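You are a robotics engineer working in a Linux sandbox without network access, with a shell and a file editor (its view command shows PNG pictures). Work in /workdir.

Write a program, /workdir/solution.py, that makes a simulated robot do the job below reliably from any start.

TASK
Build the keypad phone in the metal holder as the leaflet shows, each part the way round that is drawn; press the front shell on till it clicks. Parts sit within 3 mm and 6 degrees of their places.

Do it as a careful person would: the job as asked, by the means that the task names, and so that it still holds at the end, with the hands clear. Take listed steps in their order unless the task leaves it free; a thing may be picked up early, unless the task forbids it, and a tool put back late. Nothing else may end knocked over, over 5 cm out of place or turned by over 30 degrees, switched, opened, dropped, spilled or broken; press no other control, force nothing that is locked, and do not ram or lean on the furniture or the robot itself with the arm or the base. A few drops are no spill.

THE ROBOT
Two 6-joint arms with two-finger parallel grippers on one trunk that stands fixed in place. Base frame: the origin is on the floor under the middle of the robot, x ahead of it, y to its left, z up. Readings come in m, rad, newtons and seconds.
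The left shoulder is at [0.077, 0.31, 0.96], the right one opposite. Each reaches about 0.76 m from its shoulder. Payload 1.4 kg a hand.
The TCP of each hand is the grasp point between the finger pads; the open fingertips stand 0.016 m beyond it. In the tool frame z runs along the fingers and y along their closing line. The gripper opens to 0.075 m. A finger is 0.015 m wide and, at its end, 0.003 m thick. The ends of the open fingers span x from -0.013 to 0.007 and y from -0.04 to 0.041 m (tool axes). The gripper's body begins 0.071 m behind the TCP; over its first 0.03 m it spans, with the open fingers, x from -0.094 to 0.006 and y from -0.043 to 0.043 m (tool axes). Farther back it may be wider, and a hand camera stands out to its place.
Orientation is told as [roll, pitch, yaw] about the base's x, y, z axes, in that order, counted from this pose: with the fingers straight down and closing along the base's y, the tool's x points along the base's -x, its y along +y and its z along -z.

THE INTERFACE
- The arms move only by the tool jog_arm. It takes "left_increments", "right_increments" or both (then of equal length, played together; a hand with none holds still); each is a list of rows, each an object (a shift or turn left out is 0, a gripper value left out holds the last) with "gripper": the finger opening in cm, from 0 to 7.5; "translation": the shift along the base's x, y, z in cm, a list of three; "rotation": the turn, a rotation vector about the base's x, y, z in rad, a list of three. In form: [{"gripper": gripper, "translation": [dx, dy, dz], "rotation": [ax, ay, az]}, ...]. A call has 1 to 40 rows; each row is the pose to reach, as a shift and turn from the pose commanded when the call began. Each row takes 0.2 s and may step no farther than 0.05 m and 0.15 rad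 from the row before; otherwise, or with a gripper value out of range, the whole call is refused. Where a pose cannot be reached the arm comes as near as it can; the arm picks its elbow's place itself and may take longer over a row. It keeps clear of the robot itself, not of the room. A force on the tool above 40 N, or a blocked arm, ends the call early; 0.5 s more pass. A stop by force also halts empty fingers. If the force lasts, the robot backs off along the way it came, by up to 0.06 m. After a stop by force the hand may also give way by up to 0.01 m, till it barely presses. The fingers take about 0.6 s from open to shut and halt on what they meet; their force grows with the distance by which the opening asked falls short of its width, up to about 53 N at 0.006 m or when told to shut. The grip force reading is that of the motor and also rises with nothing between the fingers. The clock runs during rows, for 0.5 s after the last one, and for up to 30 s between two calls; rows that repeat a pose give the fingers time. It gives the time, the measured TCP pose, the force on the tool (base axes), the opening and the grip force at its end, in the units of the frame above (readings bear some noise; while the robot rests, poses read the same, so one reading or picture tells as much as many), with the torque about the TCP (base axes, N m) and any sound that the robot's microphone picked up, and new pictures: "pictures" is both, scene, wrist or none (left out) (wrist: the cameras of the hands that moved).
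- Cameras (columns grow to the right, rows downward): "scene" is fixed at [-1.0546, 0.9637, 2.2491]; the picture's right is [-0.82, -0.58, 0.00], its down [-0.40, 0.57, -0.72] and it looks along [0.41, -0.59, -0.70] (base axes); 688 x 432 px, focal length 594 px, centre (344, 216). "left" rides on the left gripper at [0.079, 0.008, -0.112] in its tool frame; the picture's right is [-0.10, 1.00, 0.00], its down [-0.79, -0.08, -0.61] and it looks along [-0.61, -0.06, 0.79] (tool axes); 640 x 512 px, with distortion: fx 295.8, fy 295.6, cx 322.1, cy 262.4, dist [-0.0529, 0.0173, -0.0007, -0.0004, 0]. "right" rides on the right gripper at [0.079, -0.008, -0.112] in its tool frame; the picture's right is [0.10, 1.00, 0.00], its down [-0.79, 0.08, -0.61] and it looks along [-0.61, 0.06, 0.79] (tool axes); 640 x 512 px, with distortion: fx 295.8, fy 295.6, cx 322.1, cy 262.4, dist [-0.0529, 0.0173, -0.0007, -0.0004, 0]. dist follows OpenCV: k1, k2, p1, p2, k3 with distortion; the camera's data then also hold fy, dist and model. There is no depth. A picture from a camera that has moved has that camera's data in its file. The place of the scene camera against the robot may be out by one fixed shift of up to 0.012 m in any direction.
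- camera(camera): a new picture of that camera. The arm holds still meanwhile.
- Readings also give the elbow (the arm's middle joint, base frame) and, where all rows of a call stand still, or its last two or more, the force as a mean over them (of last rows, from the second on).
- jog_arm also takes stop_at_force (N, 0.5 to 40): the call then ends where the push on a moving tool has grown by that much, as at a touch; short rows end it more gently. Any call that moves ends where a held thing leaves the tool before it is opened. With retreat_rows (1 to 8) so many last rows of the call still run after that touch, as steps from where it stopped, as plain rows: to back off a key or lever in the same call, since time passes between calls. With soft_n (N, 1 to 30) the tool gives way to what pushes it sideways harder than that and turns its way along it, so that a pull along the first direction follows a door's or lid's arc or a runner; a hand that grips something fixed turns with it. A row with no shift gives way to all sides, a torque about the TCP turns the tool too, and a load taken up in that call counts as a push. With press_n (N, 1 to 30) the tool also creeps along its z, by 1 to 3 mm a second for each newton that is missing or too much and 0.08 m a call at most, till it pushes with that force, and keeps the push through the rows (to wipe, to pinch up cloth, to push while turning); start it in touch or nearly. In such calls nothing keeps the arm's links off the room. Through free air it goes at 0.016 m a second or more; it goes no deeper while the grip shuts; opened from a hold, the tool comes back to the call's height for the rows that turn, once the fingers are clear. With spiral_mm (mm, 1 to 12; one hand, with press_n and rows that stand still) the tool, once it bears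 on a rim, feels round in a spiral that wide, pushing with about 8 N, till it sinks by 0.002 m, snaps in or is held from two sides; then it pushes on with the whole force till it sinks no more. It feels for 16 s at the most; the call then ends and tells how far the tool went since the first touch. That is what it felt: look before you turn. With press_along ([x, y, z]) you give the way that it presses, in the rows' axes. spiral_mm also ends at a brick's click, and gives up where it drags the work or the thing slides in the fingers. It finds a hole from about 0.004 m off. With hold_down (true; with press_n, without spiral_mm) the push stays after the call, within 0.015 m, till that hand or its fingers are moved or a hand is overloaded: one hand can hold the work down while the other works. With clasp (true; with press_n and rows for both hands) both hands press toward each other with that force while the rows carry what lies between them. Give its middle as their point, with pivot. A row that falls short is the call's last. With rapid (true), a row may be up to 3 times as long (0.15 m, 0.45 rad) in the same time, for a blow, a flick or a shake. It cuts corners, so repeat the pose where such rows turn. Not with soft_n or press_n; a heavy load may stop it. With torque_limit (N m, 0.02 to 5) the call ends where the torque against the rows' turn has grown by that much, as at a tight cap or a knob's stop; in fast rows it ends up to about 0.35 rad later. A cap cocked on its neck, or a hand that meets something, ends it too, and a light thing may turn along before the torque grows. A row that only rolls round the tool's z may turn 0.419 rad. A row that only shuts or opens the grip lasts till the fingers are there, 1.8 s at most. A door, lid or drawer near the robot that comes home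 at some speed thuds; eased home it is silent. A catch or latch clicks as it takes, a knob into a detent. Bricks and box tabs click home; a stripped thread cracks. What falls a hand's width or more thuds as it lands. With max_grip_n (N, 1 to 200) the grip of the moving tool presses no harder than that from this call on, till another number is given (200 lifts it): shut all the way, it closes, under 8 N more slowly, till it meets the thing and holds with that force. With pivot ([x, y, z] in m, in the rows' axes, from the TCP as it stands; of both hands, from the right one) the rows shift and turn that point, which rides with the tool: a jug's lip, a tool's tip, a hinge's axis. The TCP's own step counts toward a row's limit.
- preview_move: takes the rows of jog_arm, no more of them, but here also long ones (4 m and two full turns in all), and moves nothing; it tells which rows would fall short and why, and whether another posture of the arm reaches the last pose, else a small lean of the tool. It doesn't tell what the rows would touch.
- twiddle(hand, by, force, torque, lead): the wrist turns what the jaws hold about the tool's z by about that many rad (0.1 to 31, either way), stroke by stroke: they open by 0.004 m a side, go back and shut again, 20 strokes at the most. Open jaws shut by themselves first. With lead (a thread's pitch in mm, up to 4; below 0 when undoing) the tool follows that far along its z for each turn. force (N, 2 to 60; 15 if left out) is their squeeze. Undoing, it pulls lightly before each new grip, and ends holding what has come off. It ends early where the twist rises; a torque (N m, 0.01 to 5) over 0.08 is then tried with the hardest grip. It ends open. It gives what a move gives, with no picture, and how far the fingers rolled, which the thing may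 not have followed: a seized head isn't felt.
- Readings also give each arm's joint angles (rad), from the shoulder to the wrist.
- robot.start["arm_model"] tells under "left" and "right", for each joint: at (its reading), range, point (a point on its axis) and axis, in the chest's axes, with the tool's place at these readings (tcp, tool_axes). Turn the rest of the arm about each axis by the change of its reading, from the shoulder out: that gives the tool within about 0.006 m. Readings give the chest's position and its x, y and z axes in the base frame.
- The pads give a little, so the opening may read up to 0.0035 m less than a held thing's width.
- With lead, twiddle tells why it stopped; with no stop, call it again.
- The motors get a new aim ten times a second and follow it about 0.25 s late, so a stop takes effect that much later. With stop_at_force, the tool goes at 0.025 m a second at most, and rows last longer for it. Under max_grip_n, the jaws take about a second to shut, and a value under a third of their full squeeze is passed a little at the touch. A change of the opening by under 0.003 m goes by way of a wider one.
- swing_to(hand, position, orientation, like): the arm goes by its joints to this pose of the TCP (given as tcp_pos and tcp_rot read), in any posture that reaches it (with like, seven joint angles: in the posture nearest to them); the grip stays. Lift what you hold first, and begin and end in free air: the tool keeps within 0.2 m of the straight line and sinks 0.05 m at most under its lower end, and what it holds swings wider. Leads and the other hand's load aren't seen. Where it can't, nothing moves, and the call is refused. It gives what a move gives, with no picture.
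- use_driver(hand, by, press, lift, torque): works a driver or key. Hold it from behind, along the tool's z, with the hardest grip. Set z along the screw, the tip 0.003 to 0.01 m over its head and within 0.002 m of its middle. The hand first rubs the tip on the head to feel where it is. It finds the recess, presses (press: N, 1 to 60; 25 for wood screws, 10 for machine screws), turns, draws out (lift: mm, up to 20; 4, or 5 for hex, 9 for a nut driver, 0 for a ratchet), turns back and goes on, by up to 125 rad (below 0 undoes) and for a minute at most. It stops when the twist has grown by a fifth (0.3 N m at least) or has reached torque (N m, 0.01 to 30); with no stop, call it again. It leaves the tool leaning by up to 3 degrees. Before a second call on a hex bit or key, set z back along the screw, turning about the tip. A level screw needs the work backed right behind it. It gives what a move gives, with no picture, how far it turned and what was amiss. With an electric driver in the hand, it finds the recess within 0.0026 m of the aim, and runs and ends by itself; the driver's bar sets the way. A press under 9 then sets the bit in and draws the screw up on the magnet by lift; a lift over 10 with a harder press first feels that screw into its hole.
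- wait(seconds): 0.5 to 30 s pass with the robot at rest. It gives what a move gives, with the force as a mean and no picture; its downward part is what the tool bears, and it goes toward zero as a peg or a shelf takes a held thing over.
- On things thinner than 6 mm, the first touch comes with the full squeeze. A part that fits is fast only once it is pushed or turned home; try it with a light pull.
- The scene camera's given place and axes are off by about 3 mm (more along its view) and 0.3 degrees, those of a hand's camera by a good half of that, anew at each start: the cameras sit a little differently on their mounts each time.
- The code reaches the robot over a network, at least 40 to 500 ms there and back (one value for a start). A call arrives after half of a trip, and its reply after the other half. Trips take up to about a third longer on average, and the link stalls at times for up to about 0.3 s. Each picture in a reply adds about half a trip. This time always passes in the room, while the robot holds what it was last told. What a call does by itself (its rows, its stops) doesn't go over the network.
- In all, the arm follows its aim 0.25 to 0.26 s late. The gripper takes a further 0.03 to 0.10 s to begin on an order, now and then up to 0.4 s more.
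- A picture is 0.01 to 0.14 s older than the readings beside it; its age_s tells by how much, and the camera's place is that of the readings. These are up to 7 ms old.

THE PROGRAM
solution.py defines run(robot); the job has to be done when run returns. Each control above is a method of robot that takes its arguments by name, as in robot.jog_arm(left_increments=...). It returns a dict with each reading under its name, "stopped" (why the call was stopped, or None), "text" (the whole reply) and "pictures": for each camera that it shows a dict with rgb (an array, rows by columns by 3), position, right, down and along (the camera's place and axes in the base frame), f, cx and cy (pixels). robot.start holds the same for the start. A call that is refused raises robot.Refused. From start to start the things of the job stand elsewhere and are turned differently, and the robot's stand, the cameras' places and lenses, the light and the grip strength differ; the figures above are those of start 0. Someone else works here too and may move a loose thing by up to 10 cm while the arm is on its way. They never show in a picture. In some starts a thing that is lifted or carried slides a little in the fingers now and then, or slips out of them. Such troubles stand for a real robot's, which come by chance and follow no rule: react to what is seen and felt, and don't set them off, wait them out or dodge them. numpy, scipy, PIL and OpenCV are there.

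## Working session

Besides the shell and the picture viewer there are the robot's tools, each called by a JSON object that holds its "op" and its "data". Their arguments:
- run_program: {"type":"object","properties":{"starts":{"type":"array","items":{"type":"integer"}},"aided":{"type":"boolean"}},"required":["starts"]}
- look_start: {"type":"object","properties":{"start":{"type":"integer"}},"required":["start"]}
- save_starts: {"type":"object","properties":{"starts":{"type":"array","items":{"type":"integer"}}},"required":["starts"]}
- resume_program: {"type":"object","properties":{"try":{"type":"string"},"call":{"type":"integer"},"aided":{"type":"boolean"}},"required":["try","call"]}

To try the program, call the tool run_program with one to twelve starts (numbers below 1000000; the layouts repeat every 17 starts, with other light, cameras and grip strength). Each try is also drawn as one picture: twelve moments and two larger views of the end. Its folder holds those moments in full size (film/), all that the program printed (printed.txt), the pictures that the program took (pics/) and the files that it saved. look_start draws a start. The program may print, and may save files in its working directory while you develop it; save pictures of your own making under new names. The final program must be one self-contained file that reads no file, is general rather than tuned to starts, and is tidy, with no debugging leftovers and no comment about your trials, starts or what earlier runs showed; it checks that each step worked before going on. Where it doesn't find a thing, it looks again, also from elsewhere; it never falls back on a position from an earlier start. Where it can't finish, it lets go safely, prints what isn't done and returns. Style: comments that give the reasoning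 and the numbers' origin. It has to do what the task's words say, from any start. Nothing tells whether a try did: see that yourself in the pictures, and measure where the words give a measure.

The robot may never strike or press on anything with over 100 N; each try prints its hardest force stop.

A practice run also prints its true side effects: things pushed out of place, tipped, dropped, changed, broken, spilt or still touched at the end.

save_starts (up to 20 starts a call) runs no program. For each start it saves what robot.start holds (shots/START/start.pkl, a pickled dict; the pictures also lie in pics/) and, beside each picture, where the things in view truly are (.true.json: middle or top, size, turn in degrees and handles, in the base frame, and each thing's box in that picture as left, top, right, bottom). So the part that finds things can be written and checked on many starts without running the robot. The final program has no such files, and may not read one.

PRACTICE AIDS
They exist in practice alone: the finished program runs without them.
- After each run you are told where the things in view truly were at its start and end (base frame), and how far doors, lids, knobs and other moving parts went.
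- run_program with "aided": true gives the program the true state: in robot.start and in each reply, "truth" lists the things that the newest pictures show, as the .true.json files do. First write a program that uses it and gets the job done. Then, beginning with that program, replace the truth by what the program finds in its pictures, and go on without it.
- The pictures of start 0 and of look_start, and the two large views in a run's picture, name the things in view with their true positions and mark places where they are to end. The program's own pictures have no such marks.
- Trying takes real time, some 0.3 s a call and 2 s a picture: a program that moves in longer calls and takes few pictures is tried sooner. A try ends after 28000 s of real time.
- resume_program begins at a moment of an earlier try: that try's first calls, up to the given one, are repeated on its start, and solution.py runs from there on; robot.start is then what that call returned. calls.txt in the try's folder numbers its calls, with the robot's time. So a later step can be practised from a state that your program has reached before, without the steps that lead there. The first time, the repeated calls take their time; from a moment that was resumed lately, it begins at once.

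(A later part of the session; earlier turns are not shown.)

{"op": "run_program", "data": {"starts": [184,185,187,188,189,190,191,192,193,194,195,196]}}

```text
start 184: the program ran to its end; ended at 872 s after 306 calls; force stops 0; side effects: none; picture: runs/071_start184/film.png
truly, at the start (base frame, m): rear shell middle [0.311, -0.122, 0.758], turned -137.0 degrees; small battery middle [0.3, 0.171, 0.755], turned 92.0 degrees; loudspeaker middle [0.38, 0.174, 0.755], turned 2.0 degrees; rear camera middle [0.435, 0.176, 0.755], turned -88.0 degrees; vibration motor middle [0.49, 0.178, 0.755], turned -88.0 degrees; torch module middle [0.453, 0.091, 0.755], turned 2.0 degrees; main board middle [0.296, -0.154, 0.754], turned -88.0 degrees; display module middle [0.28, -0.249, 0.754], turned 92.0 degrees; earpiece middle [0.355, -0.247, 0.754], turned -88.0 degrees; keypad middle [0.435, -0.244, 0.756], turned -88.0 degrees; front shell middle [0.468, -0.18, 0.75], turned 97.0 degrees; parts rest middle [0.378, -0.201, 0.746], turned -88.0 degrees; mended phone middle [0.305, -0.36, 0.748], turned -86.0 degrees; boxed charger middle [0.445, -0.36, 0.749], turned -95.0 degrees; brown mailer left inner wall middle [0.305, -0.481, 0.741], turned to -0.0 degrees (shut 90.0, open 0.0); brown mailer left wall top middle [0.305, -0.513, 0.741], turned to -0.0 degrees (shut 90.0, open 0.0)
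truly, at the end (base frame, m): rear shell middle [0.355, -0.02, 0.756], turned -90.0 degrees; small battery middle [0.332, -0.02, 0.755], turned -90.0 degrees; loudspeaker middle [0.37, -0.02, 0.755], turned 90.0 degrees; rear camera middle [0.387, -0.01, 0.755], turned -90.0 degrees; vibration motor middle [0.388, -0.029, 0.755], turned -90.0 degrees; torch module middle [0.404, -0.019, 0.755], turned 90.0 degrees; main board middle [0.356, -0.02, 0.761], turned -90.0 degrees; display module middle [0.376, -0.019, 0.762], turned -90.0 degrees; earpiece middle [0.405, -0.02, 0.762], turned -90.0 degrees; keypad middle [0.327, -0.02, 0.764], turned -90.0 degrees; front shell middle [0.355, -0.02, 0.761], turned -90.0 degrees; brown mailer left inner wall middle [0.305, -0.481, 0.741], turned to -0.0 degrees (shut 90.0, open 0.0); mended phone middle [0.305, -0.36, 0.748], turned -86.0 degrees; brown mailer left wall top middle [0.305, -0.513, 0.741], turned to -0.0 degrees (shut 90.0, open 0.0); brown mailer left outer wall middle [0.305, -0.545, 0.741], turned to -0.0 degrees (shut 90.0, open 0.0); brown mailer left front ear middle [0.226, -0.555, 0.741], turned to -0.0 degrees (shut 90.0, open 0.0)
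truly, parts that move: brown mailer left inner wall turns from 90 (shut) to 0 (open) degrees: -0 at the start, -0 to -0 on the way, -0 at the end; brown mailer left wall top turns from 90 (shut) to 0 (open) degrees: -0 at the start, -0 to -0 on the way, -0 at the end; brown mailer left outer wall turns from 90 (shut) to 0 (open) degrees: -0 at the start, -0 to -0 on the way, -0 at the end; brown mailer left front ear turns from 90 (shut) to 0 (open) degrees: -0 at the start, -0 to -0 on the way, -0 at the end; brown mailer left back ear turns from 90 (shut) to 0 (open) degrees: 0 at the start, 0 to 0 on the way, 0 at the end
Trying again: the front shell lies the other way round.
The phone is built, and its front shell has clicked on.

start 185: the program ran to its end; ended at 1060 s after 363 calls; force stops 0; side effects: none; picture: runs/071_start185/film.png
truly, at the start (base frame, m): rear shell middle [0.323, 0.138, 0.758], turned 109.0 degrees; small battery middle [0.313, 0.219, 0.755], turned 96.0 degrees; loudspeaker middle [0.393, 0.227, 0.755], turned 6.0 degrees; rear camera middle [0.447, 0.233, 0.755], turned -84.0 degrees; vibration motor middle [0.502, 0.238, 0.755], turned -84.0 degrees; torch module middle [0.471, 0.15, 0.755], turned 6.0 degrees; main board middle [0.334, -0.084, 0.754], turned -90.0 degrees; display module middle [0.313, -0.179, 0.754], turned 90.0 degrees; earpiece middle [0.388, -0.179, 0.754], turned -90.0 degrees; keypad middle [0.468, -0.18, 0.756], turned -90.0 degrees; front shell middle [0.476, -0.074, 0.75], turned 70.0 degrees; parts rest middle [0.413, -0.135, 0.746], turned -90.0 degrees; mended phone middle [0.355, -0.31, 0.748], turned -86.0 degrees; parts rest middle [0.407, 0.183, 0.746], turned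 -84.0 degrees; boxed charger middle [0.495, -0.31, 0.749], turned -95.0 degrees; brown mailer left inner wall middle [0.355, -0.431, 0.741], turned to -0.0 degrees (shut 90.0, open 0.0)
truly, at the end (base frame, m): rear shell middle [0.405, 0.03, 0.756], turned -90.0 degrees; main board middle [0.406, 0.03, 0.761], turned -90.0 degrees; display module middle [0.426, 0.03, 0.762], turned -90.0 degrees; keypad middle [0.376, 0.03, 0.764], turned -90.0 degrees; front shell middle [0.405, 0.03, 0.761], turned -90.0 degrees; brown mailer left inner wall middle [0.355, -0.431, 0.741], turned to -0.0 degrees (shut 90.0, open 0.0); brown mailer left front ear middle [0.276, -0.505, 0.741], turned to -0.0 degrees (shut 90.0, open 0.0); brown mailer left wall top middle [0.355, -0.463, 0.741], turned to -0.0 degrees (shut 90.0, open 0.0); brown mailer left outer wall middle [0.355, -0.495, 0.741], turned to -0.0 degrees (shut 90.0, open 0.0); mended phone middle [0.355, -0.31, 0.748], turned -86.0 degrees; brown mailer left back ear middle [0.434, -0.505, 0.741], turned to 0.0 degrees (shut 90.0, open 0.0); brown mailer front wall middle [0.275, -0.615, 0.741], turned to 0.0 degrees (shut 90.0, open 0.0); brown mailer middle [0.355, -0.615, 0.741], turned -90.0 degrees; boxed charger middle [0.495, -0.31, 0.749], turned -95.0 degrees; brown mailer back wall middle [0.436, -0.615, 0.741], turned to -0.0 degrees (shut 90.0, open 0.0); brown mailer left lid wing middle [0.515, -0.514, 0.741], turned to 0.0 degrees (shut 90.0, open 0.0)
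truly, parts that move: brown mailer left inner wall turns from 90 (shut) to 0 (open) degrees: -0 at the start, -0 to -0 on the way, -0 at the end; brown mailer left front ear turns from 90 (shut) to 0 (open) degrees: -0 at the start, -0 to -0 on the way, -0 at the end; brown mailer left wall top turns from 90 (shut) to 0 (open) degrees: -0 at the start, -0 to -0 on the way, -0 at the end; brown mailer left outer wall turns from 90 (shut) to 0 (open) degrees: -0 at the start, -0 to -0 on the way, -0 at the end; brown mailer left back ear turns from 90 (shut) to 0 (open) degrees: 0 at the start, 0 to 0 on the way, 0 at the end; brown mailer front wall turns from 90 (shut) to 0 (open) degrees: 0 at the start, 0 to 0 on the way, 0 at the end; brown mailer back wall turns from 90 (shut) to 0 (open) degrees: -0 at the start, -0 to -0 on the way, -0 at the end; brown mailer left lid wing turns from 90 (shut) to 0 (open) degrees: 0 at the start, 0 to 0 on the way, 0 at the end
The phone is built, and its front shell has clicked on.

start 187: the program ran to its end; ended at 1109 s after 389 calls; force stops 0; side effects: none; picture: runs/071_start187/film.png
truly, at the start (base frame, m): rear shell middle [0.523, 0.0, 0.758], turned 158.0 degrees; small battery middle [0.386, 0.19, 0.755], turned 89.0 degrees; loudspeaker middle [0.466, 0.189, 0.755], turned -1.0 degrees; rear camera middle [0.521, 0.188, 0.755], turned -91.0 degrees; vibration motor middle [0.576, 0.187, 0.755], turned -91.0 degrees; torch module middle [0.535, 0.102, 0.755], turned -1.0 degrees; main board middle [0.483, -0.125, 0.754], turned -92.0 degrees; display module middle [0.459, -0.219, 0.754], turned 88.0 degrees; earpiece middle [0.534, -0.222, 0.754], turned -92.0 degrees; keypad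 middle [0.614, -0.225, 0.756], turned -92.0 degrees; front shell middle [0.638, -0.134, 0.75], turned -92.0 degrees; parts rest middle [0.561, -0.178, 0.746], turned -92.0 degrees; mended phone middle [0.455, -0.36, 0.748], turned -86.0 degrees; boxed charger middle [0.595, -0.36, 0.749], turned -95.0 degrees; brown mailer left inner wall middle [0.455, -0.481, 0.741], turned to -0.0 degrees (shut 90.0, open 0.0); parts rest middle [0.476, 0.143, 0.746], turned -91.0 degrees
truly, at the end (base frame, m): rear shell middle [0.505, -0.02, 0.756], turned -90.0 degrees; small battery middle [0.481, -0.02, 0.755], turned -90.0 degrees; loudspeaker middle [0.519, -0.02, 0.755], turned 90.0 degrees; rear camera middle [0.538, -0.01, 0.755], turned -90.0 degrees; vibration motor middle [0.538, -0.03, 0.755], turned -77.0 degrees; torch module middle [0.553, -0.02, 0.755], turned 89.0 degrees; main board middle [0.505, -0.02, 0.761], turned -90.0 degrees; display module middle [0.526, -0.02, 0.762], turned -90.0 degrees; earpiece middle [0.555, -0.019, 0.762], turned -90.0 degrees; keypad middle [0.477, -0.02, 0.764], turned -89.0 degrees; front shell middle [0.505, -0.02, 0.761], turned -90.0 degrees; brown mailer left front ear middle [0.376, -0.555, 0.741], turned to -0.0 degrees (shut 90.0, open 0.0); mended phone middle [0.455, -0.36, 0.748], turned -86.0 degrees; brown mailer left inner wall middle [0.455, -0.481, 0.741], turned to -0.0 degrees (shut 90.0, open 0.0); brown mailer left wall top middle [0.455, -0.513, 0.741], turned to -0.0 degrees (shut 90.0, open 0.0); brown mailer left outer wall middle [0.455, -0.545, 0.741], turned to -0.0 degrees (shut 90.0, open 0.0)
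truly, parts that move: brown mailer left inner wall turns from 90 (shut) to 0 (open) degrees: -0 at the start, -0 to -0 on the way, -0 at the end; brown mailer left front ear turns from 90 (shut) to 0 (open) degrees: -0 at the start, -0 to -0 on the way, -0 at the end; brown mailer left wall top turns from 90 (shut) to 0 (open) degrees: -0 at the start, -0 to -0 on the way, -0 at the end; brown mailer left outer wall turns from 90 (shut) to 0 (open) degrees: -0 at the start, -0 to -0 on the way, -0 at the end; brown mailer front wall turns from 90 (shut) to 0 (open) degrees: 0 at the start, 0 to 0 on the way, 0 at the end; brown mailer back wall turns from 90 (shut) to 0 (open) degrees: -0 at the start, -0 to -0 on the way, -0 at the end; brown mailer left lid wing turns from 90 (shut) to 0 (open) degrees: 0 at the start, 0 to 0 on the way, 0 at the end
Trying again: the keypad does not go into its place.
The phone is built, and its front shell has clicked on.

start 188: the program ran to its end; ended at 1402 s after 474 calls; force stops 0; side effects: none; picture: runs/071_start188/film.png
truly, at the start (base frame, m): rear shell middle [0.515, 0.049, 0.76], turned 103.0 degrees; small battery middle [0.421, 0.293, 0.755], turned 90.0 degrees; loudspeaker middle [0.501, 0.293, 0.755], turned 0.0 degrees; rear camera middle [0.556, 0.292, 0.755], turned -90.0 degrees; main board middle [0.421, -0.042, 0.754], turned -94.0 degrees; display module middle [0.394, -0.136, 0.754], turned 86.0 degrees; earpiece middle [0.469, -0.141, 0.754], turned -94.0 degrees; keypad middle [0.549, -0.147, 0.756], turned -94.0 degrees; front shell middle [0.575, -0.056, 0.75], turned -94.0 degrees; parts rest middle [0.497, -0.098, 0.746], turned -94.0 degrees; mended phone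 middle [0.455, -0.26, 0.748], turned -86.0 degrees; parts rest middle [0.511, 0.248, 0.746], turned -90.0 degrees; brown mailer left inner wall middle [0.455, -0.381, 0.741], turned to -0.0 degrees (shut 90.0, open 0.0)
truly, at the end (base frame, m): rear shell middle [0.505, 0.08, 0.756], turned -90.0 degrees; main board middle [0.505, 0.079, 0.761], turned -90.0 degrees; display module middle [0.525, 0.079, 0.762], turned -90.0 degrees; keypad middle [0.476, 0.079, 0.764], turned -90.0 degrees; front shell middle [0.505, 0.08, 0.761], turned -90.0 degrees; brown mailer left front ear middle [0.376, -0.455, 0.741], turned to -0.0 degrees (shut 90.0, open 0.0); brown mailer front wall middle [0.375, -0.565, 0.741], turned to 0.0 degrees (shut 90.0, open 0.0); brown mailer left wall top middle [0.455, -0.413, 0.741], turned to -0.0 degrees (shut 90.0, open 0.0); brown mailer left outer wall middle [0.455, -0.445, 0.741], turned to -0.0 degrees (shut 90.0, open 0.0); brown mailer left inner wall middle [0.455, -0.381, 0.741], turned to -0.0 degrees (shut 90.0, open 0.0); brown mailer middle [0.455, -0.565, 0.741], turned -90.0 degrees; mended phone middle [0.455, -0.26, 0.748], turned -86.0 degrees; brown mailer left back ear middle [0.534, -0.455, 0.741], turned to 0.0 degrees (shut 90.0, open 0.0); brown mailer right front ear middle [0.376, -0.675, 0.741], turned to -0.0 degrees (shut 90.0, open 0.0); brown mailer back wall middle [0.536, -0.565, 0.741], turned to -0.0 degrees (shut 90.0, open 0.0); parts rest middle [0.511, 0.248, 0.746], turned -90.0 degrees
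truly, parts that move: brown mailer left inner wall turns from 90 (shut) to 0 (open) degrees: -0 at the start, -0 to -0 on the way, -0 at the end; brown mailer left front ear turns from 90 (shut) to 0 (open) degrees: -0 at the start, -0 to -0 on the way, -0 at the end; brown mailer front wall turns from 90 (shut) to 0 (open) degrees: 0 at the start, 0 to 0 on the way, 0 at the end; brown mailer left outer wall turns from 90 (shut) to 0 (open) degrees: -0 at the start, -0 to -0 on the way, -0 at the end; brown mailer left wall top turns from 90 (shut) to 0 (open) degrees: -0 at the start, -0 to -0 on the way, -0 at the end; brown mailer left back ear turns from 90 (shut) to 0 (open) degrees: 0 at the start, 0 to 0 on the way, 0 at the end; brown mailer right front ear turns from 90 (shut) to 0 (open) degrees: -0 at the start, -0 to -0 on the way, -0 at the end; brown mailer left lid wing turns from 90 (shut) to 0 (open) degrees: 0 at the start, 0 to 0 on the way, 0 at the end
Trying again: stopped in row 7 (right hand): the held thing left the tool; the commanded pose is now the measured one.
Trying again: the rear shell is not where it was.
Trying again: stopped in row 10 (left hand): the held thing left the tool; the commanded pose is now the measured one.
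Trying again: the rear shell is not where it was.
The phone is built, and its front shell has clicked on.

start 189: the program ran to its end; ended at 851 s after 306 calls; force stops 0; side effects: none; picture: runs/071_start189/film.png
truly, at the start (base frame, m): rear shell middle [0.445, -0.077, 0.759], turned -68.0 degrees; small battery middle [0.322, 0.137, 0.755], turned 85.0 degrees; loudspeaker middle [0.401, 0.131, 0.755], turned -5.0 degrees; rear camera middle [0.456, 0.126, 0.755], turned -95.0 degrees; vibration motor middle [0.511, 0.122, 0.755], turned -95.0 degrees; torch module middle [0.464, 0.04, 0.755], turned -5.0 degrees; main board middle [0.335, -0.215, 0.754], turned -88.0 degrees; display module middle [0.319, -0.31, 0.754], turned 92.0 degrees; earpiece middle [0.394, -0.307, 0.754], turned -88.0 degrees; keypad middle [0.474, -0.304, 0.756], turned -88.0 degrees; front shell middle [0.49, -0.211, 0.75], turned -88.0 degrees; parts rest middle [0.408, 0.085, 0.746], turned -95.0 degrees; parts rest middle [0.417, -0.261, 0.746], turned -88.0 degrees; mended phone middle [0.355, -0.41, 0.748], turned -86.0 degrees; boxed charger middle [0.495, -0.41, 0.749], turned -95.0 degrees; brown mailer left inner wall middle [0.355, -0.531, 0.741], turned to -0.0 degrees (shut 90.0, open 0.0)
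truly, at the end (base frame, m): rear shell middle [0.405, -0.07, 0.756], turned -90.0 degrees; small battery middle [0.382, -0.07, 0.755], turned -90.0 degrees; loudspeaker middle [0.42, -0.07, 0.755], turned 90.0 degrees; rear camera middle [0.438, -0.06, 0.755], turned -91.0 degrees; vibration motor middle [0.438, -0.079, 0.755], turned -90.0 degrees; torch module middle [0.454, -0.07, 0.755], turned -90.0 degrees; main board middle [0.406, -0.069, 0.761], turned -90.0 degrees; display module middle [0.426, -0.069, 0.762], turned -90.0 degrees; earpiece middle [0.456, -0.069, 0.762], turned -90.0 degrees; keypad middle [0.377, -0.069, 0.764], turned -90.0 degrees; front shell middle [0.405, -0.07, 0.761], turned -90.0 degrees; mended phone middle [0.355, -0.41, 0.748], turned -86.0 degrees; brown mailer left inner wall middle [0.355, -0.531, 0.741], turned to -0.0 degrees (shut 90.0, open 0.0); brown mailer left wall top middle [0.355, -0.563, 0.741], turned to -0.0 degrees (shut 90.0, open 0.0); brown mailer left front ear middle [0.276, -0.605, 0.741], turned to -0.0 degrees (shut 90.0, open 0.0); brown mailer left outer wall middle [0.355, -0.595, 0.741], turned to -0.0 degrees (shut 90.0, open 0.0)
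truly, parts that move: brown mailer left inner wall turns from 90 (shut) to 0 (open) degrees: -0 at the start, -0 to -0 on the way, -0 at the end; brown mailer left wall top turns from 90 (shut) to 0 (open) degrees: -0 at the start, -0 to -0 on the way, -0 at the end; brown mailer left front ear turns from 90 (shut) to 0 (open) degrees: -0 at the start, -0 to -0 on the way, -0 at the end; brown mailer left outer wall turns from 90 (shut) to 0 (open) degrees: -0 at the start, -0 to -0 on the way, -0 at the end
Trying again: stopped in row 9 (right hand): the held thing left the tool; the commanded pose is now the measured one.
Trying again: the rear shell is not where it was.
The phone is built, and its front shell has clicked on.

start 190: the program ran to its end; ended at 195 s after 69 calls; force stops 0; side effects: none; picture: runs/071_start190/film.png
truly, at the start (base frame, m): rear shell middle [0.346, -0.048, 0.759], turned -3.0 degrees; small battery middle [0.315, 0.24, 0.755], turned 90.0 degrees; loudspeaker middle [0.395, 0.24, 0.755], turned 0.0 degrees; rear camera middle [0.45, 0.24, 0.755], turned -90.0 degrees; vibration motor middle [0.505, 0.24, 0.755], turned -90.0 degrees; torch module middle [0.465, 0.155, 0.755], turned 0.0 degrees; main board middle [0.33, -0.087, 0.754], turned -92.0 degrees; display module middle [0.307, -0.181, 0.754], turned 88.0 degrees; earpiece middle [0.382, -0.183, 0.754], turned -92.0 degrees; keypad middle [0.462, -0.186, 0.756], turned -92.0 degrees; front shell middle [0.485, -0.095, 0.75], turned -92.0 degrees; parts rest middle [0.405, 0.195, 0.746], turned -90.0 degrees; parts rest middle [0.408, -0.139, 0.746], turned -92.0 degrees; mended phone middle [0.355, -0.31, 0.748], turned -86.0 degrees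; boxed charger middle [0.495, -0.31, 0.749], turned -95.0 degrees; leaflet middle [0.71, 0.056, 0.873], turned -96.0 degrees
truly, at the end (base frame, m): rear shell middle [0.346, -0.049, 0.76], turned -3.0 degrees; small battery middle [0.315, 0.24, 0.755], turned 90.0 degrees; loudspeaker middle [0.395, 0.24, 0.755], turned 0.0 degrees; rear camera middle [0.45, 0.24, 0.755], turned -90.0 degrees; vibration motor middle [0.505, 0.24, 0.755], turned -90.0 degrees; torch module middle [0.465, 0.155, 0.755], turned 0.0 degrees; main board middle [0.33, -0.087, 0.755], turned -92.0 degrees; display module middle [0.307, -0.181, 0.754], turned 88.0 degrees; earpiece middle [0.382, -0.183, 0.754], turned -92.0 degrees; keypad middle [0.462, -0.186, 0.756], turned -92.0 degrees; front shell middle [0.485, -0.094, 0.75], turned -92.0 degrees; brown mailer left inner wall middle [0.355, -0.431, 0.741], turned to -0.0 degrees (shut 90.0, open 0.0); brown mailer left front ear middle [0.276, -0.505, 0.741], turned to -0.0 degrees (shut 90.0, open 0.0); brown mailer left wall top middle [0.355, -0.463, 0.741], turned to -0.0 degrees (shut 90.0, open 0.0); brown mailer left outer wall middle [0.355, -0.495, 0.741], turned to -0.0 degrees (shut 90.0, open 0.0); mended phone middle [0.355, -0.31, 0.748], turned -86.0 degrees
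truly, parts that move: brown mailer left inner wall turns from 90 (shut) to 0 (open) degrees: -0 at the start, -0 to -0 on the way, -0 at the end; brown mailer left wall top turns from 90 (shut) to 0 (open) degrees: -0 at the start, -0 to -0 on the way, -0 at the end; brown mailer left outer wall turns from 90 (shut) to 0 (open) degrees: -0 at the start, -0 to -0 on the way, -0 at the end; brown mailer left back ear turns from 90 (shut) to 0 (open) degrees: 0 at the start, 0 to 0 on the way, 0 at the end; brown mailer left front ear turns from 90 (shut) to 0 (open) degrees: -0 at the start, -0 to -0 on the way, -0 at the end
Trying again: the main board has come up with the rear shell.
Trying again: the main board has come up with the rear shell.
Giving up: the rear shell is jammed in the main board, and is left rather than forced. Not done: fitting the rear shell, fitting the battery, fitting the torch, fitting the loudspeaker, fitting the motor, fitting the rear camera, fitting the main board, fitting the earpiece, fitting the display, fitting the keypad, fitting the front shell, pressing the front shell on.

start 191: the program ran to its end; ended at 940 s after 329 calls; force stops 0; side effects: none; picture: runs/071_start191/film.png
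truly, at the start (base frame, m): rear shell middle [0.429, -0.018, 0.755], turned 91.0 degrees; small battery middle [0.282, 0.238, 0.755], turned 87.0 degrees; loudspeaker middle [0.361, 0.234, 0.755], turned -3.0 degrees; rear camera middle [0.416, 0.232, 0.755], turned -93.0 degrees; torch module middle [0.428, 0.146, 0.755], turned -3.0 degrees; main board middle [0.354, -0.104, 0.754], turned -97.0 degrees; display module middle [0.322, -0.195, 0.754], turned 83.0 degrees; earpiece middle [0.396, -0.205, 0.754], turned -97.0 degrees; keypad middle [0.476, -0.215, 0.756], turned -97.0 degrees; front shell middle [0.507, -0.126, 0.75], turned -97.0 degrees; parts rest middle [0.369, 0.189, 0.746], turned -93.0 degrees; brown mailer left front ear middle [0.276, -0.505, 0.741], turned to -0.0 degrees (shut 90.0, open 0.0); brown mailer left wall top middle [0.355, -0.463, 0.741], turned to -0.0 degrees (shut 90.0, open 0.0); brown mailer left outer wall middle [0.355, -0.495, 0.741], turned to -0.0 degrees (shut 90.0, open 0.0); brown mailer left inner wall middle [0.355, -0.431, 0.741], turned to -0.0 degrees (shut 90.0, open 0.0); brown mailer front wall middle [0.275, -0.615, 0.741], turned to 0.0 degrees (shut 90.0, open 0.0)
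truly, at the end (base frame, m): rear shell middle [0.405, 0.03, 0.756], turned -90.0 degrees; small battery middle [0.382, 0.03, 0.755], turned -90.0 degrees; loudspeaker middle [0.419, 0.03, 0.755], turned 90.0 degrees; rear camera middle [0.437, 0.039, 0.755], turned -90.0 degrees; vibration motor middle [0.437, 0.02, 0.755], turned -90.0 degrees; torch module middle [0.454, 0.03, 0.755], turned 90.0 degrees; main board middle [0.405, 0.03, 0.761], turned -90.0 degrees; display module middle [0.425, 0.03, 0.762], turned -90.0 degrees; keypad middle [0.376, 0.03, 0.764], turned -90.0 degrees; front shell middle [0.405, 0.03, 0.761], turned -90.0 degrees; brown mailer left front ear middle [0.276, -0.505, 0.741], turned to -0.0 degrees (shut 90.0, open 0.0); brown mailer left inner wall middle [0.355, -0.431, 0.741], turned to -0.0 degrees (shut 90.0, open 0.0); brown mailer left wall top middle [0.355, -0.463, 0.741], turned to -0.0 degrees (shut 90.0, open 0.0); brown mailer left outer wall middle [0.355, -0.495, 0.741], turned to -0.0 degrees (shut 90.0, open 0.0); mended phone middle [0.355, -0.31, 0.748], turned -86.0 degrees; brown mailer left back ear middle [0.434, -0.505, 0.741], turned to 0.0 degrees (shut 90.0, open 0.0)
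truly, parts that move: brown mailer left front ear turns from 90 (shut) to 0 (open) degrees: -0 at the start, -0 to -0 on the way, -0 at the end; brown mailer left wall top turns from 90 (shut) to 0 (open) degrees: -0 at the start, -0 to -0 on the way, -0 at the end; brown mailer left outer wall turns from 90 (shut) to 0 (open) degrees: -0 at the start, -0 to -0 on the way, -0 at the end; brown mailer left inner wall turns from 90 (shut) to 0 (open) degrees: -0 at the start, -0 to -0 on the way, -0 at the end; brown mailer front wall turns from 90 (shut) to 0 (open) degrees: 0 at the start, 0 to 0 on the way, 0 at the end; brown mailer back wall turns from 90 (shut) to 0 (open) degrees: -0 at the start, -0 to -0 on the way, -0 at the end; brown mailer left lid wing turns from 90 (shut) to 0 (open) degrees: 0 at the start, 0 to 0 on the way, 0 at the end; brown mailer right front ear turns from 90 (shut) to 0 (open) degrees: -0 at the start, -0 to -0 on the way, -0 at the end
Trying again: the battery is not where it was.
The phone is built, and its front shell has clicked on.

start 192: the program ran to its end; ended at 1109 s after 381 calls; force stops 0; side effects: none; picture: runs/071_start192/film.png
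truly, at the start (base frame, m): rear shell middle [0.395, 0.026, 0.759], turned -18.0 degrees; small battery middle [0.344, 0.168, 0.755], turned 93.0 degrees; loudspeaker middle [0.424, 0.172, 0.755], turned 3.0 degrees; rear camera middle [0.479, 0.175, 0.755], turned -87.0 degrees; vibration motor middle [0.534, 0.178, 0.755], turned -87.0 degrees; torch module middle [0.499, 0.091, 0.755], turned 3.0 degrees; main board middle [0.389, -0.163, 0.754], turned -88.0 degrees; display module middle [0.371, -0.259, 0.754], turned 92.0 degrees; earpiece middle [0.446, -0.257, 0.754], turned -88.0 degrees; keypad middle [0.526, -0.255, 0.756], turned -88.0 degrees; front shell middle [0.519, -0.149, 0.75], turned 97.0 degrees; parts rest middle [0.47, -0.211, 0.746], turned -88.0 degrees; parts rest middle [0.437, 0.128, 0.746], turned -87.0 degrees; mended phone middle [0.405, -0.36, 0.748], turned -86.0 degrees; boxed charger middle [0.545, -0.36, 0.749], turned -95.0 degrees; brown mailer left inner wall middle [0.405, -0.481, 0.741], turned to -0.0 degrees (shut 90.0, open 0.0)
truly, at the end (base frame, m): rear shell middle [0.455, -0.02, 0.756], turned -90.0 degrees; small battery middle [0.432, -0.02, 0.755], turned -90.0 degrees; loudspeaker middle [0.47, -0.02, 0.755], turned 90.0 degrees; rear camera middle [0.488, -0.011, 0.755], turned -90.0 degrees; vibration motor middle [0.488, -0.029, 0.755], turned -90.0 degrees; torch module middle [0.504, -0.02, 0.755], turned 90.0 degrees; main board middle [0.456, -0.02, 0.761], turned -90.0 degrees; display module middle [0.476, -0.02, 0.762], turned -90.0 degrees; earpiece middle [0.505, -0.02, 0.762], turned -90.0 degrees; keypad middle [0.427, -0.019, 0.764], turned -90.0 degrees; front shell middle [0.455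, -0.02, 0.761], turned -90.0 degrees; brown mailer left front ear middle [0.326, -0.555, 0.741], turned to -0.0 degrees (shut 90.0, open 0.0); brown mailer left inner wall middle [0.405, -0.481, 0.741], turned to -0.0 degrees (shut 90.0, open 0.0); mended phone middle [0.405, -0.36, 0.748], turned -86.0 degrees; brown mailer left wall top middle [0.405, -0.513, 0.741], turned to -0.0 degrees (shut 90.0, open 0.0); brown mailer left outer wall middle [0.405, -0.545, 0.741], turned to -0.0 degrees (shut 90.0, open 0.0)
truly, parts that move: brown mailer left inner wall turns from 90 (shut) to 0 (open) degrees: -0 at the start, -0 to -0 on the way, -0 at the end; brown mailer left wall top turns from 90 (shut) to 0 (open) degrees: -0 at the start, -0 to -0 on the way, -0 at the end; brown mailer left outer wall turns from 90 (shut) to 0 (open) degrees: -0 at the start, -0 to -0 on the way, -0 at the end; brown mailer front wall turns from 90 (shut) to 0 (open) degrees: 0 at the start, 0 to 0 on the way, 0 at the end; brown mailer left back ear turns from 90 (shut) to 0 (open) degrees: 0 at the start, 0 to 0 on the way, 0 at the end; brown mailer left lid wing turns from 90 (shut) to 0 (open) degrees: 0 at the start, 0 to 0 on the way, 0 at the end; brown mailer left front ear turns from 90 (shut) to 0 (open) degrees: -0 at the start, -0 to -0 on the way, -0 at the end
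Trying again: the display does not go into its place.
The phone is built, and its front shell has clicked on.

start 193: the program ran to its end; ended at 939 s after 322 calls; force stops 0; side effects: none; picture: runs/071_start193/film.png
truly, at the start (base frame, m): rear shell middle [0.33, 0.092, 0.758], turned -75.0 degrees; small battery middle [0.315, 0.29, 0.755], turned 90.0 degrees; loudspeaker middle [0.395, 0.29, 0.755], turned 0.0 degrees; rear camera middle [0.45, 0.29, 0.755], turned -90.0 degrees; vibration motor middle [0.505, 0.29, 0.755], turned -90.0 degrees; torch module middle [0.465, 0.205, 0.755], turned 0.0 degrees; main board middle [0.326, -0.044, 0.754], turned -97.0 degrees; display module middle [0.295, -0.136, 0.754], turned 83.0 degrees; earpiece middle [0.369, -0.145, 0.754], turned -97.0 degrees; keypad middle [0.449, -0.155, 0.756], turned -97.0 degrees; front shell middle [0.484, -0.043, 0.75], turned 62.0 degrees; brown mailer left front ear middle [0.276, -0.455, 0.741], turned to -0.0 degrees (shut 90.0, open 0.0); parts rest middle [0.405, 0.245, 0.746], turned -90.0 degrees; brown mailer left wall top middle [0.355, -0.413, 0.741], turned to -0.0 degrees (shut 90.0, open 0.0); brown mailer left outer wall middle [0.355, -0.445, 0.741], turned to -0.0 degrees (shut 90.0, open 0.0); brown mailer left inner wall middle [0.355, -0.381, 0.741], turned to -0.0 degrees (shut 90.0, open 0.0)
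truly, at the end (base frame, m): rear shell middle [0.405, 0.08, 0.756], turned -90.0 degrees; display module middle [0.426, 0.079, 0.762], turned -90.0 degrees; keypad middle [0.377, 0.079, 0.764], turned -90.0 degrees; front shell middle [0.405, 0.08, 0.761], turned -90.0 degrees; brown mailer left front ear middle [0.276, -0.455, 0.741], turned to -0.0 degrees (shut 90.0, open 0.0); brown mailer left wall top middle [0.355, -0.413, 0.741], turned to -0.0 degrees (shut 90.0, open 0.0); brown mailer left outer wall middle [0.355, -0.445, 0.741], turned to -0.0 degrees (shut 90.0, open 0.0); brown mailer left inner wall middle [0.355, -0.381, 0.741], turned to -0.0 degrees (shut 90.0, open 0.0); brown mailer front wall middle [0.275, -0.565, 0.741], turned to 0.0 degrees (shut 90.0, open 0.0); brown mailer left back ear middle [0.434, -0.455, 0.741], turned to 0.0 degrees (shut 90.0, open 0.0); brown mailer middle [0.355, -0.565, 0.741], turned -90.0 degrees; mended phone middle [0.355, -0.26, 0.748], turned -86.0 degrees; brown mailer back wall middle [0.436, -0.565, 0.741], turned to -0.0 degrees (shut 90.0, open 0.0); parts rest middle [0.405, 0.245, 0.746], turned -90.0 degrees; brown mailer left lid wing middle [0.515, -0.464, 0.741], turned to 0.0 degrees (shut 90.0, open 0.0); brown mailer right front ear middle [0.276, -0.675, 0.741], turned to -0.0 degrees (shut 90.0, open 0.0)
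truly, parts that move: brown mailer left front ear turns from 90 (shut) to 0 (open) degrees: -0 at the start, -0 to -0 on the way, -0 at the end; brown mailer left wall top turns from 90 (shut) to 0 (open) degrees: -0 at the start, -0 to -0 on the way, -0 at the end; brown mailer left outer wall turns from 90 (shut) to 0 (open) degrees: -0 at the start, -0 to -0 on the way, -0 at the end; brown mailer left inner wall turns from 90 (shut) to 0 (open) degrees: -0 at the start, -0 to -0 on the way, -0 at the end; brown mailer front wall turns from 90 (shut) to 0 (open) degrees: 0 at the start, 0 to 0 on the way, 0 at the end; brown mailer left back ear turns from 90 (shut) to 0 (open) degrees: 0 at the start, 0 to 0 on the way, 0 at the end; brown mailer back wall turns from 90 (shut) to 0 (open) degrees: -0 at the start, -0 to -0 on the way, -0 at the end; brown mailer left lid wing turns from 90 (shut) to 0 (open) degrees: 0 at the start, 0 to 0 on the way, 0 at the end
Trying again: the motor sits too deep in the fingers.
The phone is built, and its front shell has clicked on.

start 194: the program ran to its end; ended at 1250 s after 397 calls; force stops 0; side effects: none; picture: runs/071_start194/film.png
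truly, at the start (base frame, m): rear shell middle [0.413, 0.231, 0.758], turned 103.0 degrees; small battery middle [0.344, 0.324, 0.755], turned 94.0 degrees; vibration motor middle [0.534, 0.337, 0.755], turned -86.0 degrees; main board middle [0.409, 0.019, 0.754], turned -101.0 degrees; display module middle [0.371, -0.07, 0.754], turned 79.0 degrees; earpiece middle [0.445, -0.085, 0.754], turned -101.0 degrees; keypad middle [0.524, -0.1, 0.756], turned -101.0 degrees; front shell middle [0.545, 0.008, 0.75], turned 110.0 degrees; brown mailer left front ear middle [0.326, -0.405, 0.741], turned to -0.0 degrees (shut 90.0, open 0.0); brown mailer left outer wall middle [0.405, -0.395, 0.741], turned to -0.0 degrees (shut 90.0, open 0.0); brown mailer left wall top middle [0.405, -0.362, 0.741], turned to -0.0 degrees (shut 90.0, open 0.0); brown mailer front wall middle [0.325, -0.515, 0.741], turned to 0.0 degrees (shut 90.0, open 0.0); brown mailer left inner wall middle [0.405, -0.331, 0.741], turned to -0.0 degrees (shut 90.0, open 0.0); brown mailer middle [0.405, -0.515, 0.741], turned -90.0 degrees; brown mailer left back ear middle [0.484, -0.405, 0.741], turned to 0.0 degrees (shut 90.0, open 0.0); mended phone middle [0.405, -0.21, 0.748], turned -86.0 degrees
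truly, at the end (base frame, m): display module middle [0.475, 0.129, 0.762], turned -90.0 degrees; keypad middle [0.426, 0.129, 0.764], turned -90.0 degrees; front shell middle [0.455, 0.13, 0.761], turned -90.0 degrees; brown mailer left front ear middle [0.326, -0.405, 0.741], turned to -0.0 degrees (shut 90.0, open 0.0); brown mailer front wall middle [0.325, -0.515, 0.741], turned to 0.0 degrees (shut 90.0, open 0.0); brown mailer left outer wall middle [0.405, -0.395, 0.741], turned to -0.0 degrees (shut 90.0, open 0.0); brown mailer left wall top middle [0.405, -0.362, 0.741], turned to -0.0 degrees (shut 90.0, open 0.0); brown mailer middle [0.405, -0.515, 0.741], turned -90.0 degrees; brown mailer left inner wall middle [0.405, -0.331, 0.741], turned to -0.0 degrees (shut 90.0, open 0.0); brown mailer right front ear middle [0.326, -0.625, 0.741], turned to -0.0 degrees (shut 90.0, open 0.0); parts rest middle [0.437, 0.285, 0.746], turned -86.0 degrees; brown mailer left back ear middle [0.484, -0.405, 0.741], turned to 0.0 degrees (shut 90.0, open 0.0); brown mailer back wall middle [0.486, -0.515, 0.741], turned to -0.0 degrees (shut 90.0, open 0.0); brown mailer right outer wall middle [0.405, -0.635, 0.741], turned to -0.0 degrees (shut 90.0, open 0.0); mended phone middle [0.405, -0.21, 0.748], turned -86.0 degrees; brown mailer right wall top middle [0.405, -0.667, 0.741], turned to -0.0 degrees (shut 90.0, open 0.0)
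truly, parts that move: brown mailer left front ear turns from 90 (shut) to 0 (open) degrees: -0 at the start, -0 to -0 on the way, -0 at the end; brown mailer left outer wall turns from 90 (shut) to 0 (open) degrees: -0 at the start, -0 to -0 on the way, -0 at the end; brown mailer left wall top turns from 90 (shut) to 0 (open) degrees: -0 at the start, -0 to -0 on the way, -0 at the end; brown mailer front wall turns from 90 (shut) to 0 (open) degrees: 0 at the start, 0 to 0 on the way, 0 at the end; brown mailer left inner wall turns from 90 (shut) to 0 (open) degrees: -0 at the start, -0 to -0 on the way, -0 at the end; brown mailer left back ear turns from 90 (shut) to 0 (open) degrees: 0 at the start, 0 to 0 on the way, 0 at the end; brown mailer right front ear turns from 90 (shut) to 0 (open) degrees: -0 at the start, -0 to -0 on the way, -0 at the end; brown mailer left lid wing turns from 90 (shut) to 0 (open) degrees: 0 at the start, 0 to 0 on the way, 0 at the end
Trying again: the loudspeaker is not down in its seat.
The phone is built, and its front shell has clicked on.

start 195: the program ran to its end; ended at 1190 s after 405 calls; force stops 0; side effects: none; picture: runs/071_start195/film.png
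truly, at the start (base frame, m): rear shell middle [0.439, -0.028, 0.757], turned 82.0 degrees; small battery middle [0.365, 0.14, 0.755], turned 90.0 degrees; loudspeaker middle [0.445, 0.14, 0.755], turned 0.0 degrees; rear camera middle [0.5, 0.14, 0.755], turned -90.0 degrees; vibration motor middle [0.555, 0.14, 0.755], turned -90.0 degrees; torch module middle [0.515, 0.055, 0.755], turned 0.0 degrees; main board middle [0.408, -0.218, 0.754], turned -93.0 degrees; display module middle [0.383, -0.311, 0.754], turned 87.0 degrees; earpiece middle [0.458, -0.315, 0.754], turned -93.0 degrees; keypad middle [0.538, -0.32, 0.756], turned -93.0 degrees; front shell middle [0.563, -0.229, 0.75], turned -93.0 degrees; parts rest middle [0.485, -0.272, 0.746], turned -93.0 degrees; mended phone middle [0.405, -0.41, 0.748], turned -86.0 degrees; boxed charger middle [0.545, -0.41, 0.749], turned -95.0 degrees; brown mailer left inner wall middle [0.405, -0.531, 0.741], turned to -0.0 degrees (shut 90.0, open 0.0); brown mailer left wall top middle [0.405, -0.563, 0.741], turned to -0.0 degrees (shut 90.0, open 0.0)
truly, at the end (base frame, m): rear shell middle [0.455, -0.07, 0.756], turned -90.0 degrees; small battery middle [0.431, -0.07, 0.755], turned -89.0 degrees; loudspeaker middle [0.469, -0.07, 0.755], turned 90.0 degrees; rear camera middle [0.487, -0.061, 0.755], turned -90.0 degrees; vibration motor middle [0.487, -0.079, 0.755], turned -90.0 degrees; torch module middle [0.503, -0.07, 0.755], turned -90.0 degrees; main board middle [0.456, -0.07, 0.761], turned -90.0 degrees; display module middle [0.475, -0.07, 0.762], turned -90.0 degrees; earpiece middle [0.505, -0.07, 0.762], turned -90.0 degrees; keypad middle [0.427, -0.07, 0.764], turned -90.0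 degrees; front shell middle [0.455, -0.07, 0.761], turned -90.0 degrees; mended phone middle [0.405, -0.41, 0.748], turned -86.0 degrees; brown mailer left inner wall middle [0.405, -0.531, 0.741], turned to -0.0 degrees (shut 90.0, open 0.0); brown mailer left wall top middle [0.405, -0.563, 0.741], turned to -0.0 degrees (shut 90.0, open 0.0); brown mailer left front ear middle [0.326, -0.605, 0.741], turned to -0.0 degrees (shut 90.0, open 0.0); brown mailer left outer wall middle [0.405, -0.595, 0.741], turned to -0.0 degrees (shut 90.0, open 0.0)
truly, parts that move: brown mailer left inner wall turns from 90 (shut) to 0 (open) degrees: -0 at the start, -0 to -0 on the way, -0 at the end; brown mailer left wall top turns from 90 (shut) to 0 (open) degrees: -0 at the start, -0 to -0 on the way, -0 at the end; brown mailer left front ear turns from 90 (shut) to 0 (open) degrees: -0 at the start, -0 to -0 on the way, -0 at the end; brown mailer left outer wall turns from 90 (shut) to 0 (open) degrees: -0 at the start, -0 to -0 on the way, -0 at the end; brown mailer front wall turns from 90 (shut) to 0 (open) degrees: 0 at the start, 0 to 0 on the way, 0 at the end; brown mailer left back ear turns from 90 (shut) to 0 (open) degrees: 0 at the start, 0 to 0 on the way, 0 at the end; brown mailer left lid wing turns from 90 (shut) to 0 (open) degrees: 0 at the start, 0 to 0 on the way, 0 at the end
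The phone is built, and its front shell has clicked on.

start 196: the program ran to its end; ended at 1157 s after 365 calls; force stops 0; side effects: none; picture: runs/071_start196/film.png
truly, at the start (base frame, m): rear shell middle [0.462, -0.035, 0.759], turned -91.0 degrees; small battery middle [0.436, 0.175, 0.755], turned 92.0 degrees; loudspeaker middle [0.516, 0.178, 0.755], turned 2.0 degrees; rear camera middle [0.571, 0.179, 0.755], turned -88.0 degrees; vibration motor middle [0.626, 0.181, 0.755], turned -88.0 degrees; torch module middle [0.589, 0.095, 0.755], turned 2.0 degrees; main board middle [0.406, -0.147, 0.754], turned -89.0 degrees; display module middle [0.387, -0.242, 0.754], turned 91.0 degrees; earpiece middle [0.462, -0.241, 0.754], turned -89.0 degrees; keypad middle [0.542, -0.239, 0.756], turned -89.0 degrees; front shell middle [0.561, -0.147, 0.75], turned -89.0 degrees; parts rest middle [0.487, -0.195, 0.746], turned -89.0 degrees; mended phone middle [0.455, -0.36, 0.748], turned -86.0 degrees; boxed charger middle [0.595, -0.36, 0.749], turned -95.0 degrees; brown mailer left inner wall middle [0.455, -0.481, 0.741], turned to -0.0 degrees (shut 90.0, open 0.0); brown mailer left wall top middle [0.455, -0.513, 0.741], turned to -0.0 degrees (shut 90.0, open 0.0)
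truly, at the end (base frame, m): rear shell middle [0.505, -0.02, 0.756], turned -90.0 degrees; small battery middle [0.482, -0.02, 0.755], turned -90.0 degrees; loudspeaker middle [0.52, -0.02, 0.755], turned 90.0 degrees; rear camera middle [0.538, -0.011, 0.755], turned -90.0 degrees; vibration motor middle [0.538, -0.03, 0.755], turned -87.0 degrees; torch module middle [0.554, -0.02, 0.755], turned -90.0 degrees; main board middle [0.505, -0.02, 0.761], turned -90.0 degrees; display module middle [0.526, -0.02, 0.762], turned -90.0 degrees; keypad middle [0.476, -0.02, 0.764], turned -90.0 degrees; front shell middle [0.505, -0.02, 0.761], turned -90.0 degrees; brown mailer left front ear middle [0.376, -0.555, 0.741], turned to -0.0 degrees (shut 90.0, open 0.0); mended phone middle [0.455, -0.36, 0.748], turned -86.0 degrees; brown mailer left inner wall middle [0.455, -0.481, 0.741], turned to -0.0 degrees (shut 90.0, open 0.0); brown mailer left wall top middle [0.455, -0.513, 0.741], turned to -0.0 degrees (shut 90.0, open 0.0); brown mailer left outer wall middle [0.455, -0.545, 0.741], turned to -0.0 degrees (shut 90.0, open 0.0); brown mailer front wall middle [0.375, -0.665, 0.741], turned to 0.0 degrees (shut 90.0, open 0.0)
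truly, parts that move: brown mailer left inner wall turns from 90 (shut) to 0 (open) degrees: -0 at the start, -0 to -0 on the way, -0 at the end; brown mailer left wall top turns from 90 (shut) to 0 (open) degrees: -0 at the start, -0 to -0 on the way, -0 at the end; brown mailer left front ear turns from 90 (shut) to 0 (open) degrees: -0 at the start, -0 to -0 on the way, -0 at the end; brown mailer left outer wall turns from 90 (shut) to 0 (open) degrees: -0 at the start, -0 to -0 on the way, -0 at the end; brown mailer front wall turns from 90 (shut) to 0 (open) degrees: 0 at the start, 0 to 0 on the way, 0 at the end; brown mailer left back ear turns from 90 (shut) to 0 (open) degrees: 0 at the start, 0 to 0 on the way, 0 at the end
Trying again: the rear shell has moved.
Trying again: the loudspeaker has slid in the fingers.
Trying again: the loudspeaker is not where it was.
The phone is built, and its front shell has clicked on.
```

```bash
cd /workdir; python dev/t_inner.py 071 184 185 187 188 189 191 192 193 194 195 196; cmp solution.py dev/final_071.py && echo same; grep -c '#D' solution.py; grep -n "open(\|pickle\|imread" solution.py; ls start0 start0/pics; ls runs/071_start187 | head; ls /workdir/*.png /workdir/dev/*.png 2>/dev/null | head -20
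```

```text
same
0
start0:
pics

start0/pics:
000_left.json
000_left.png
000_right.json
000_right.png
000_scene.json
000_scene.png
calls.txt
film
film.png
pics
printed.txt
solution.py
```

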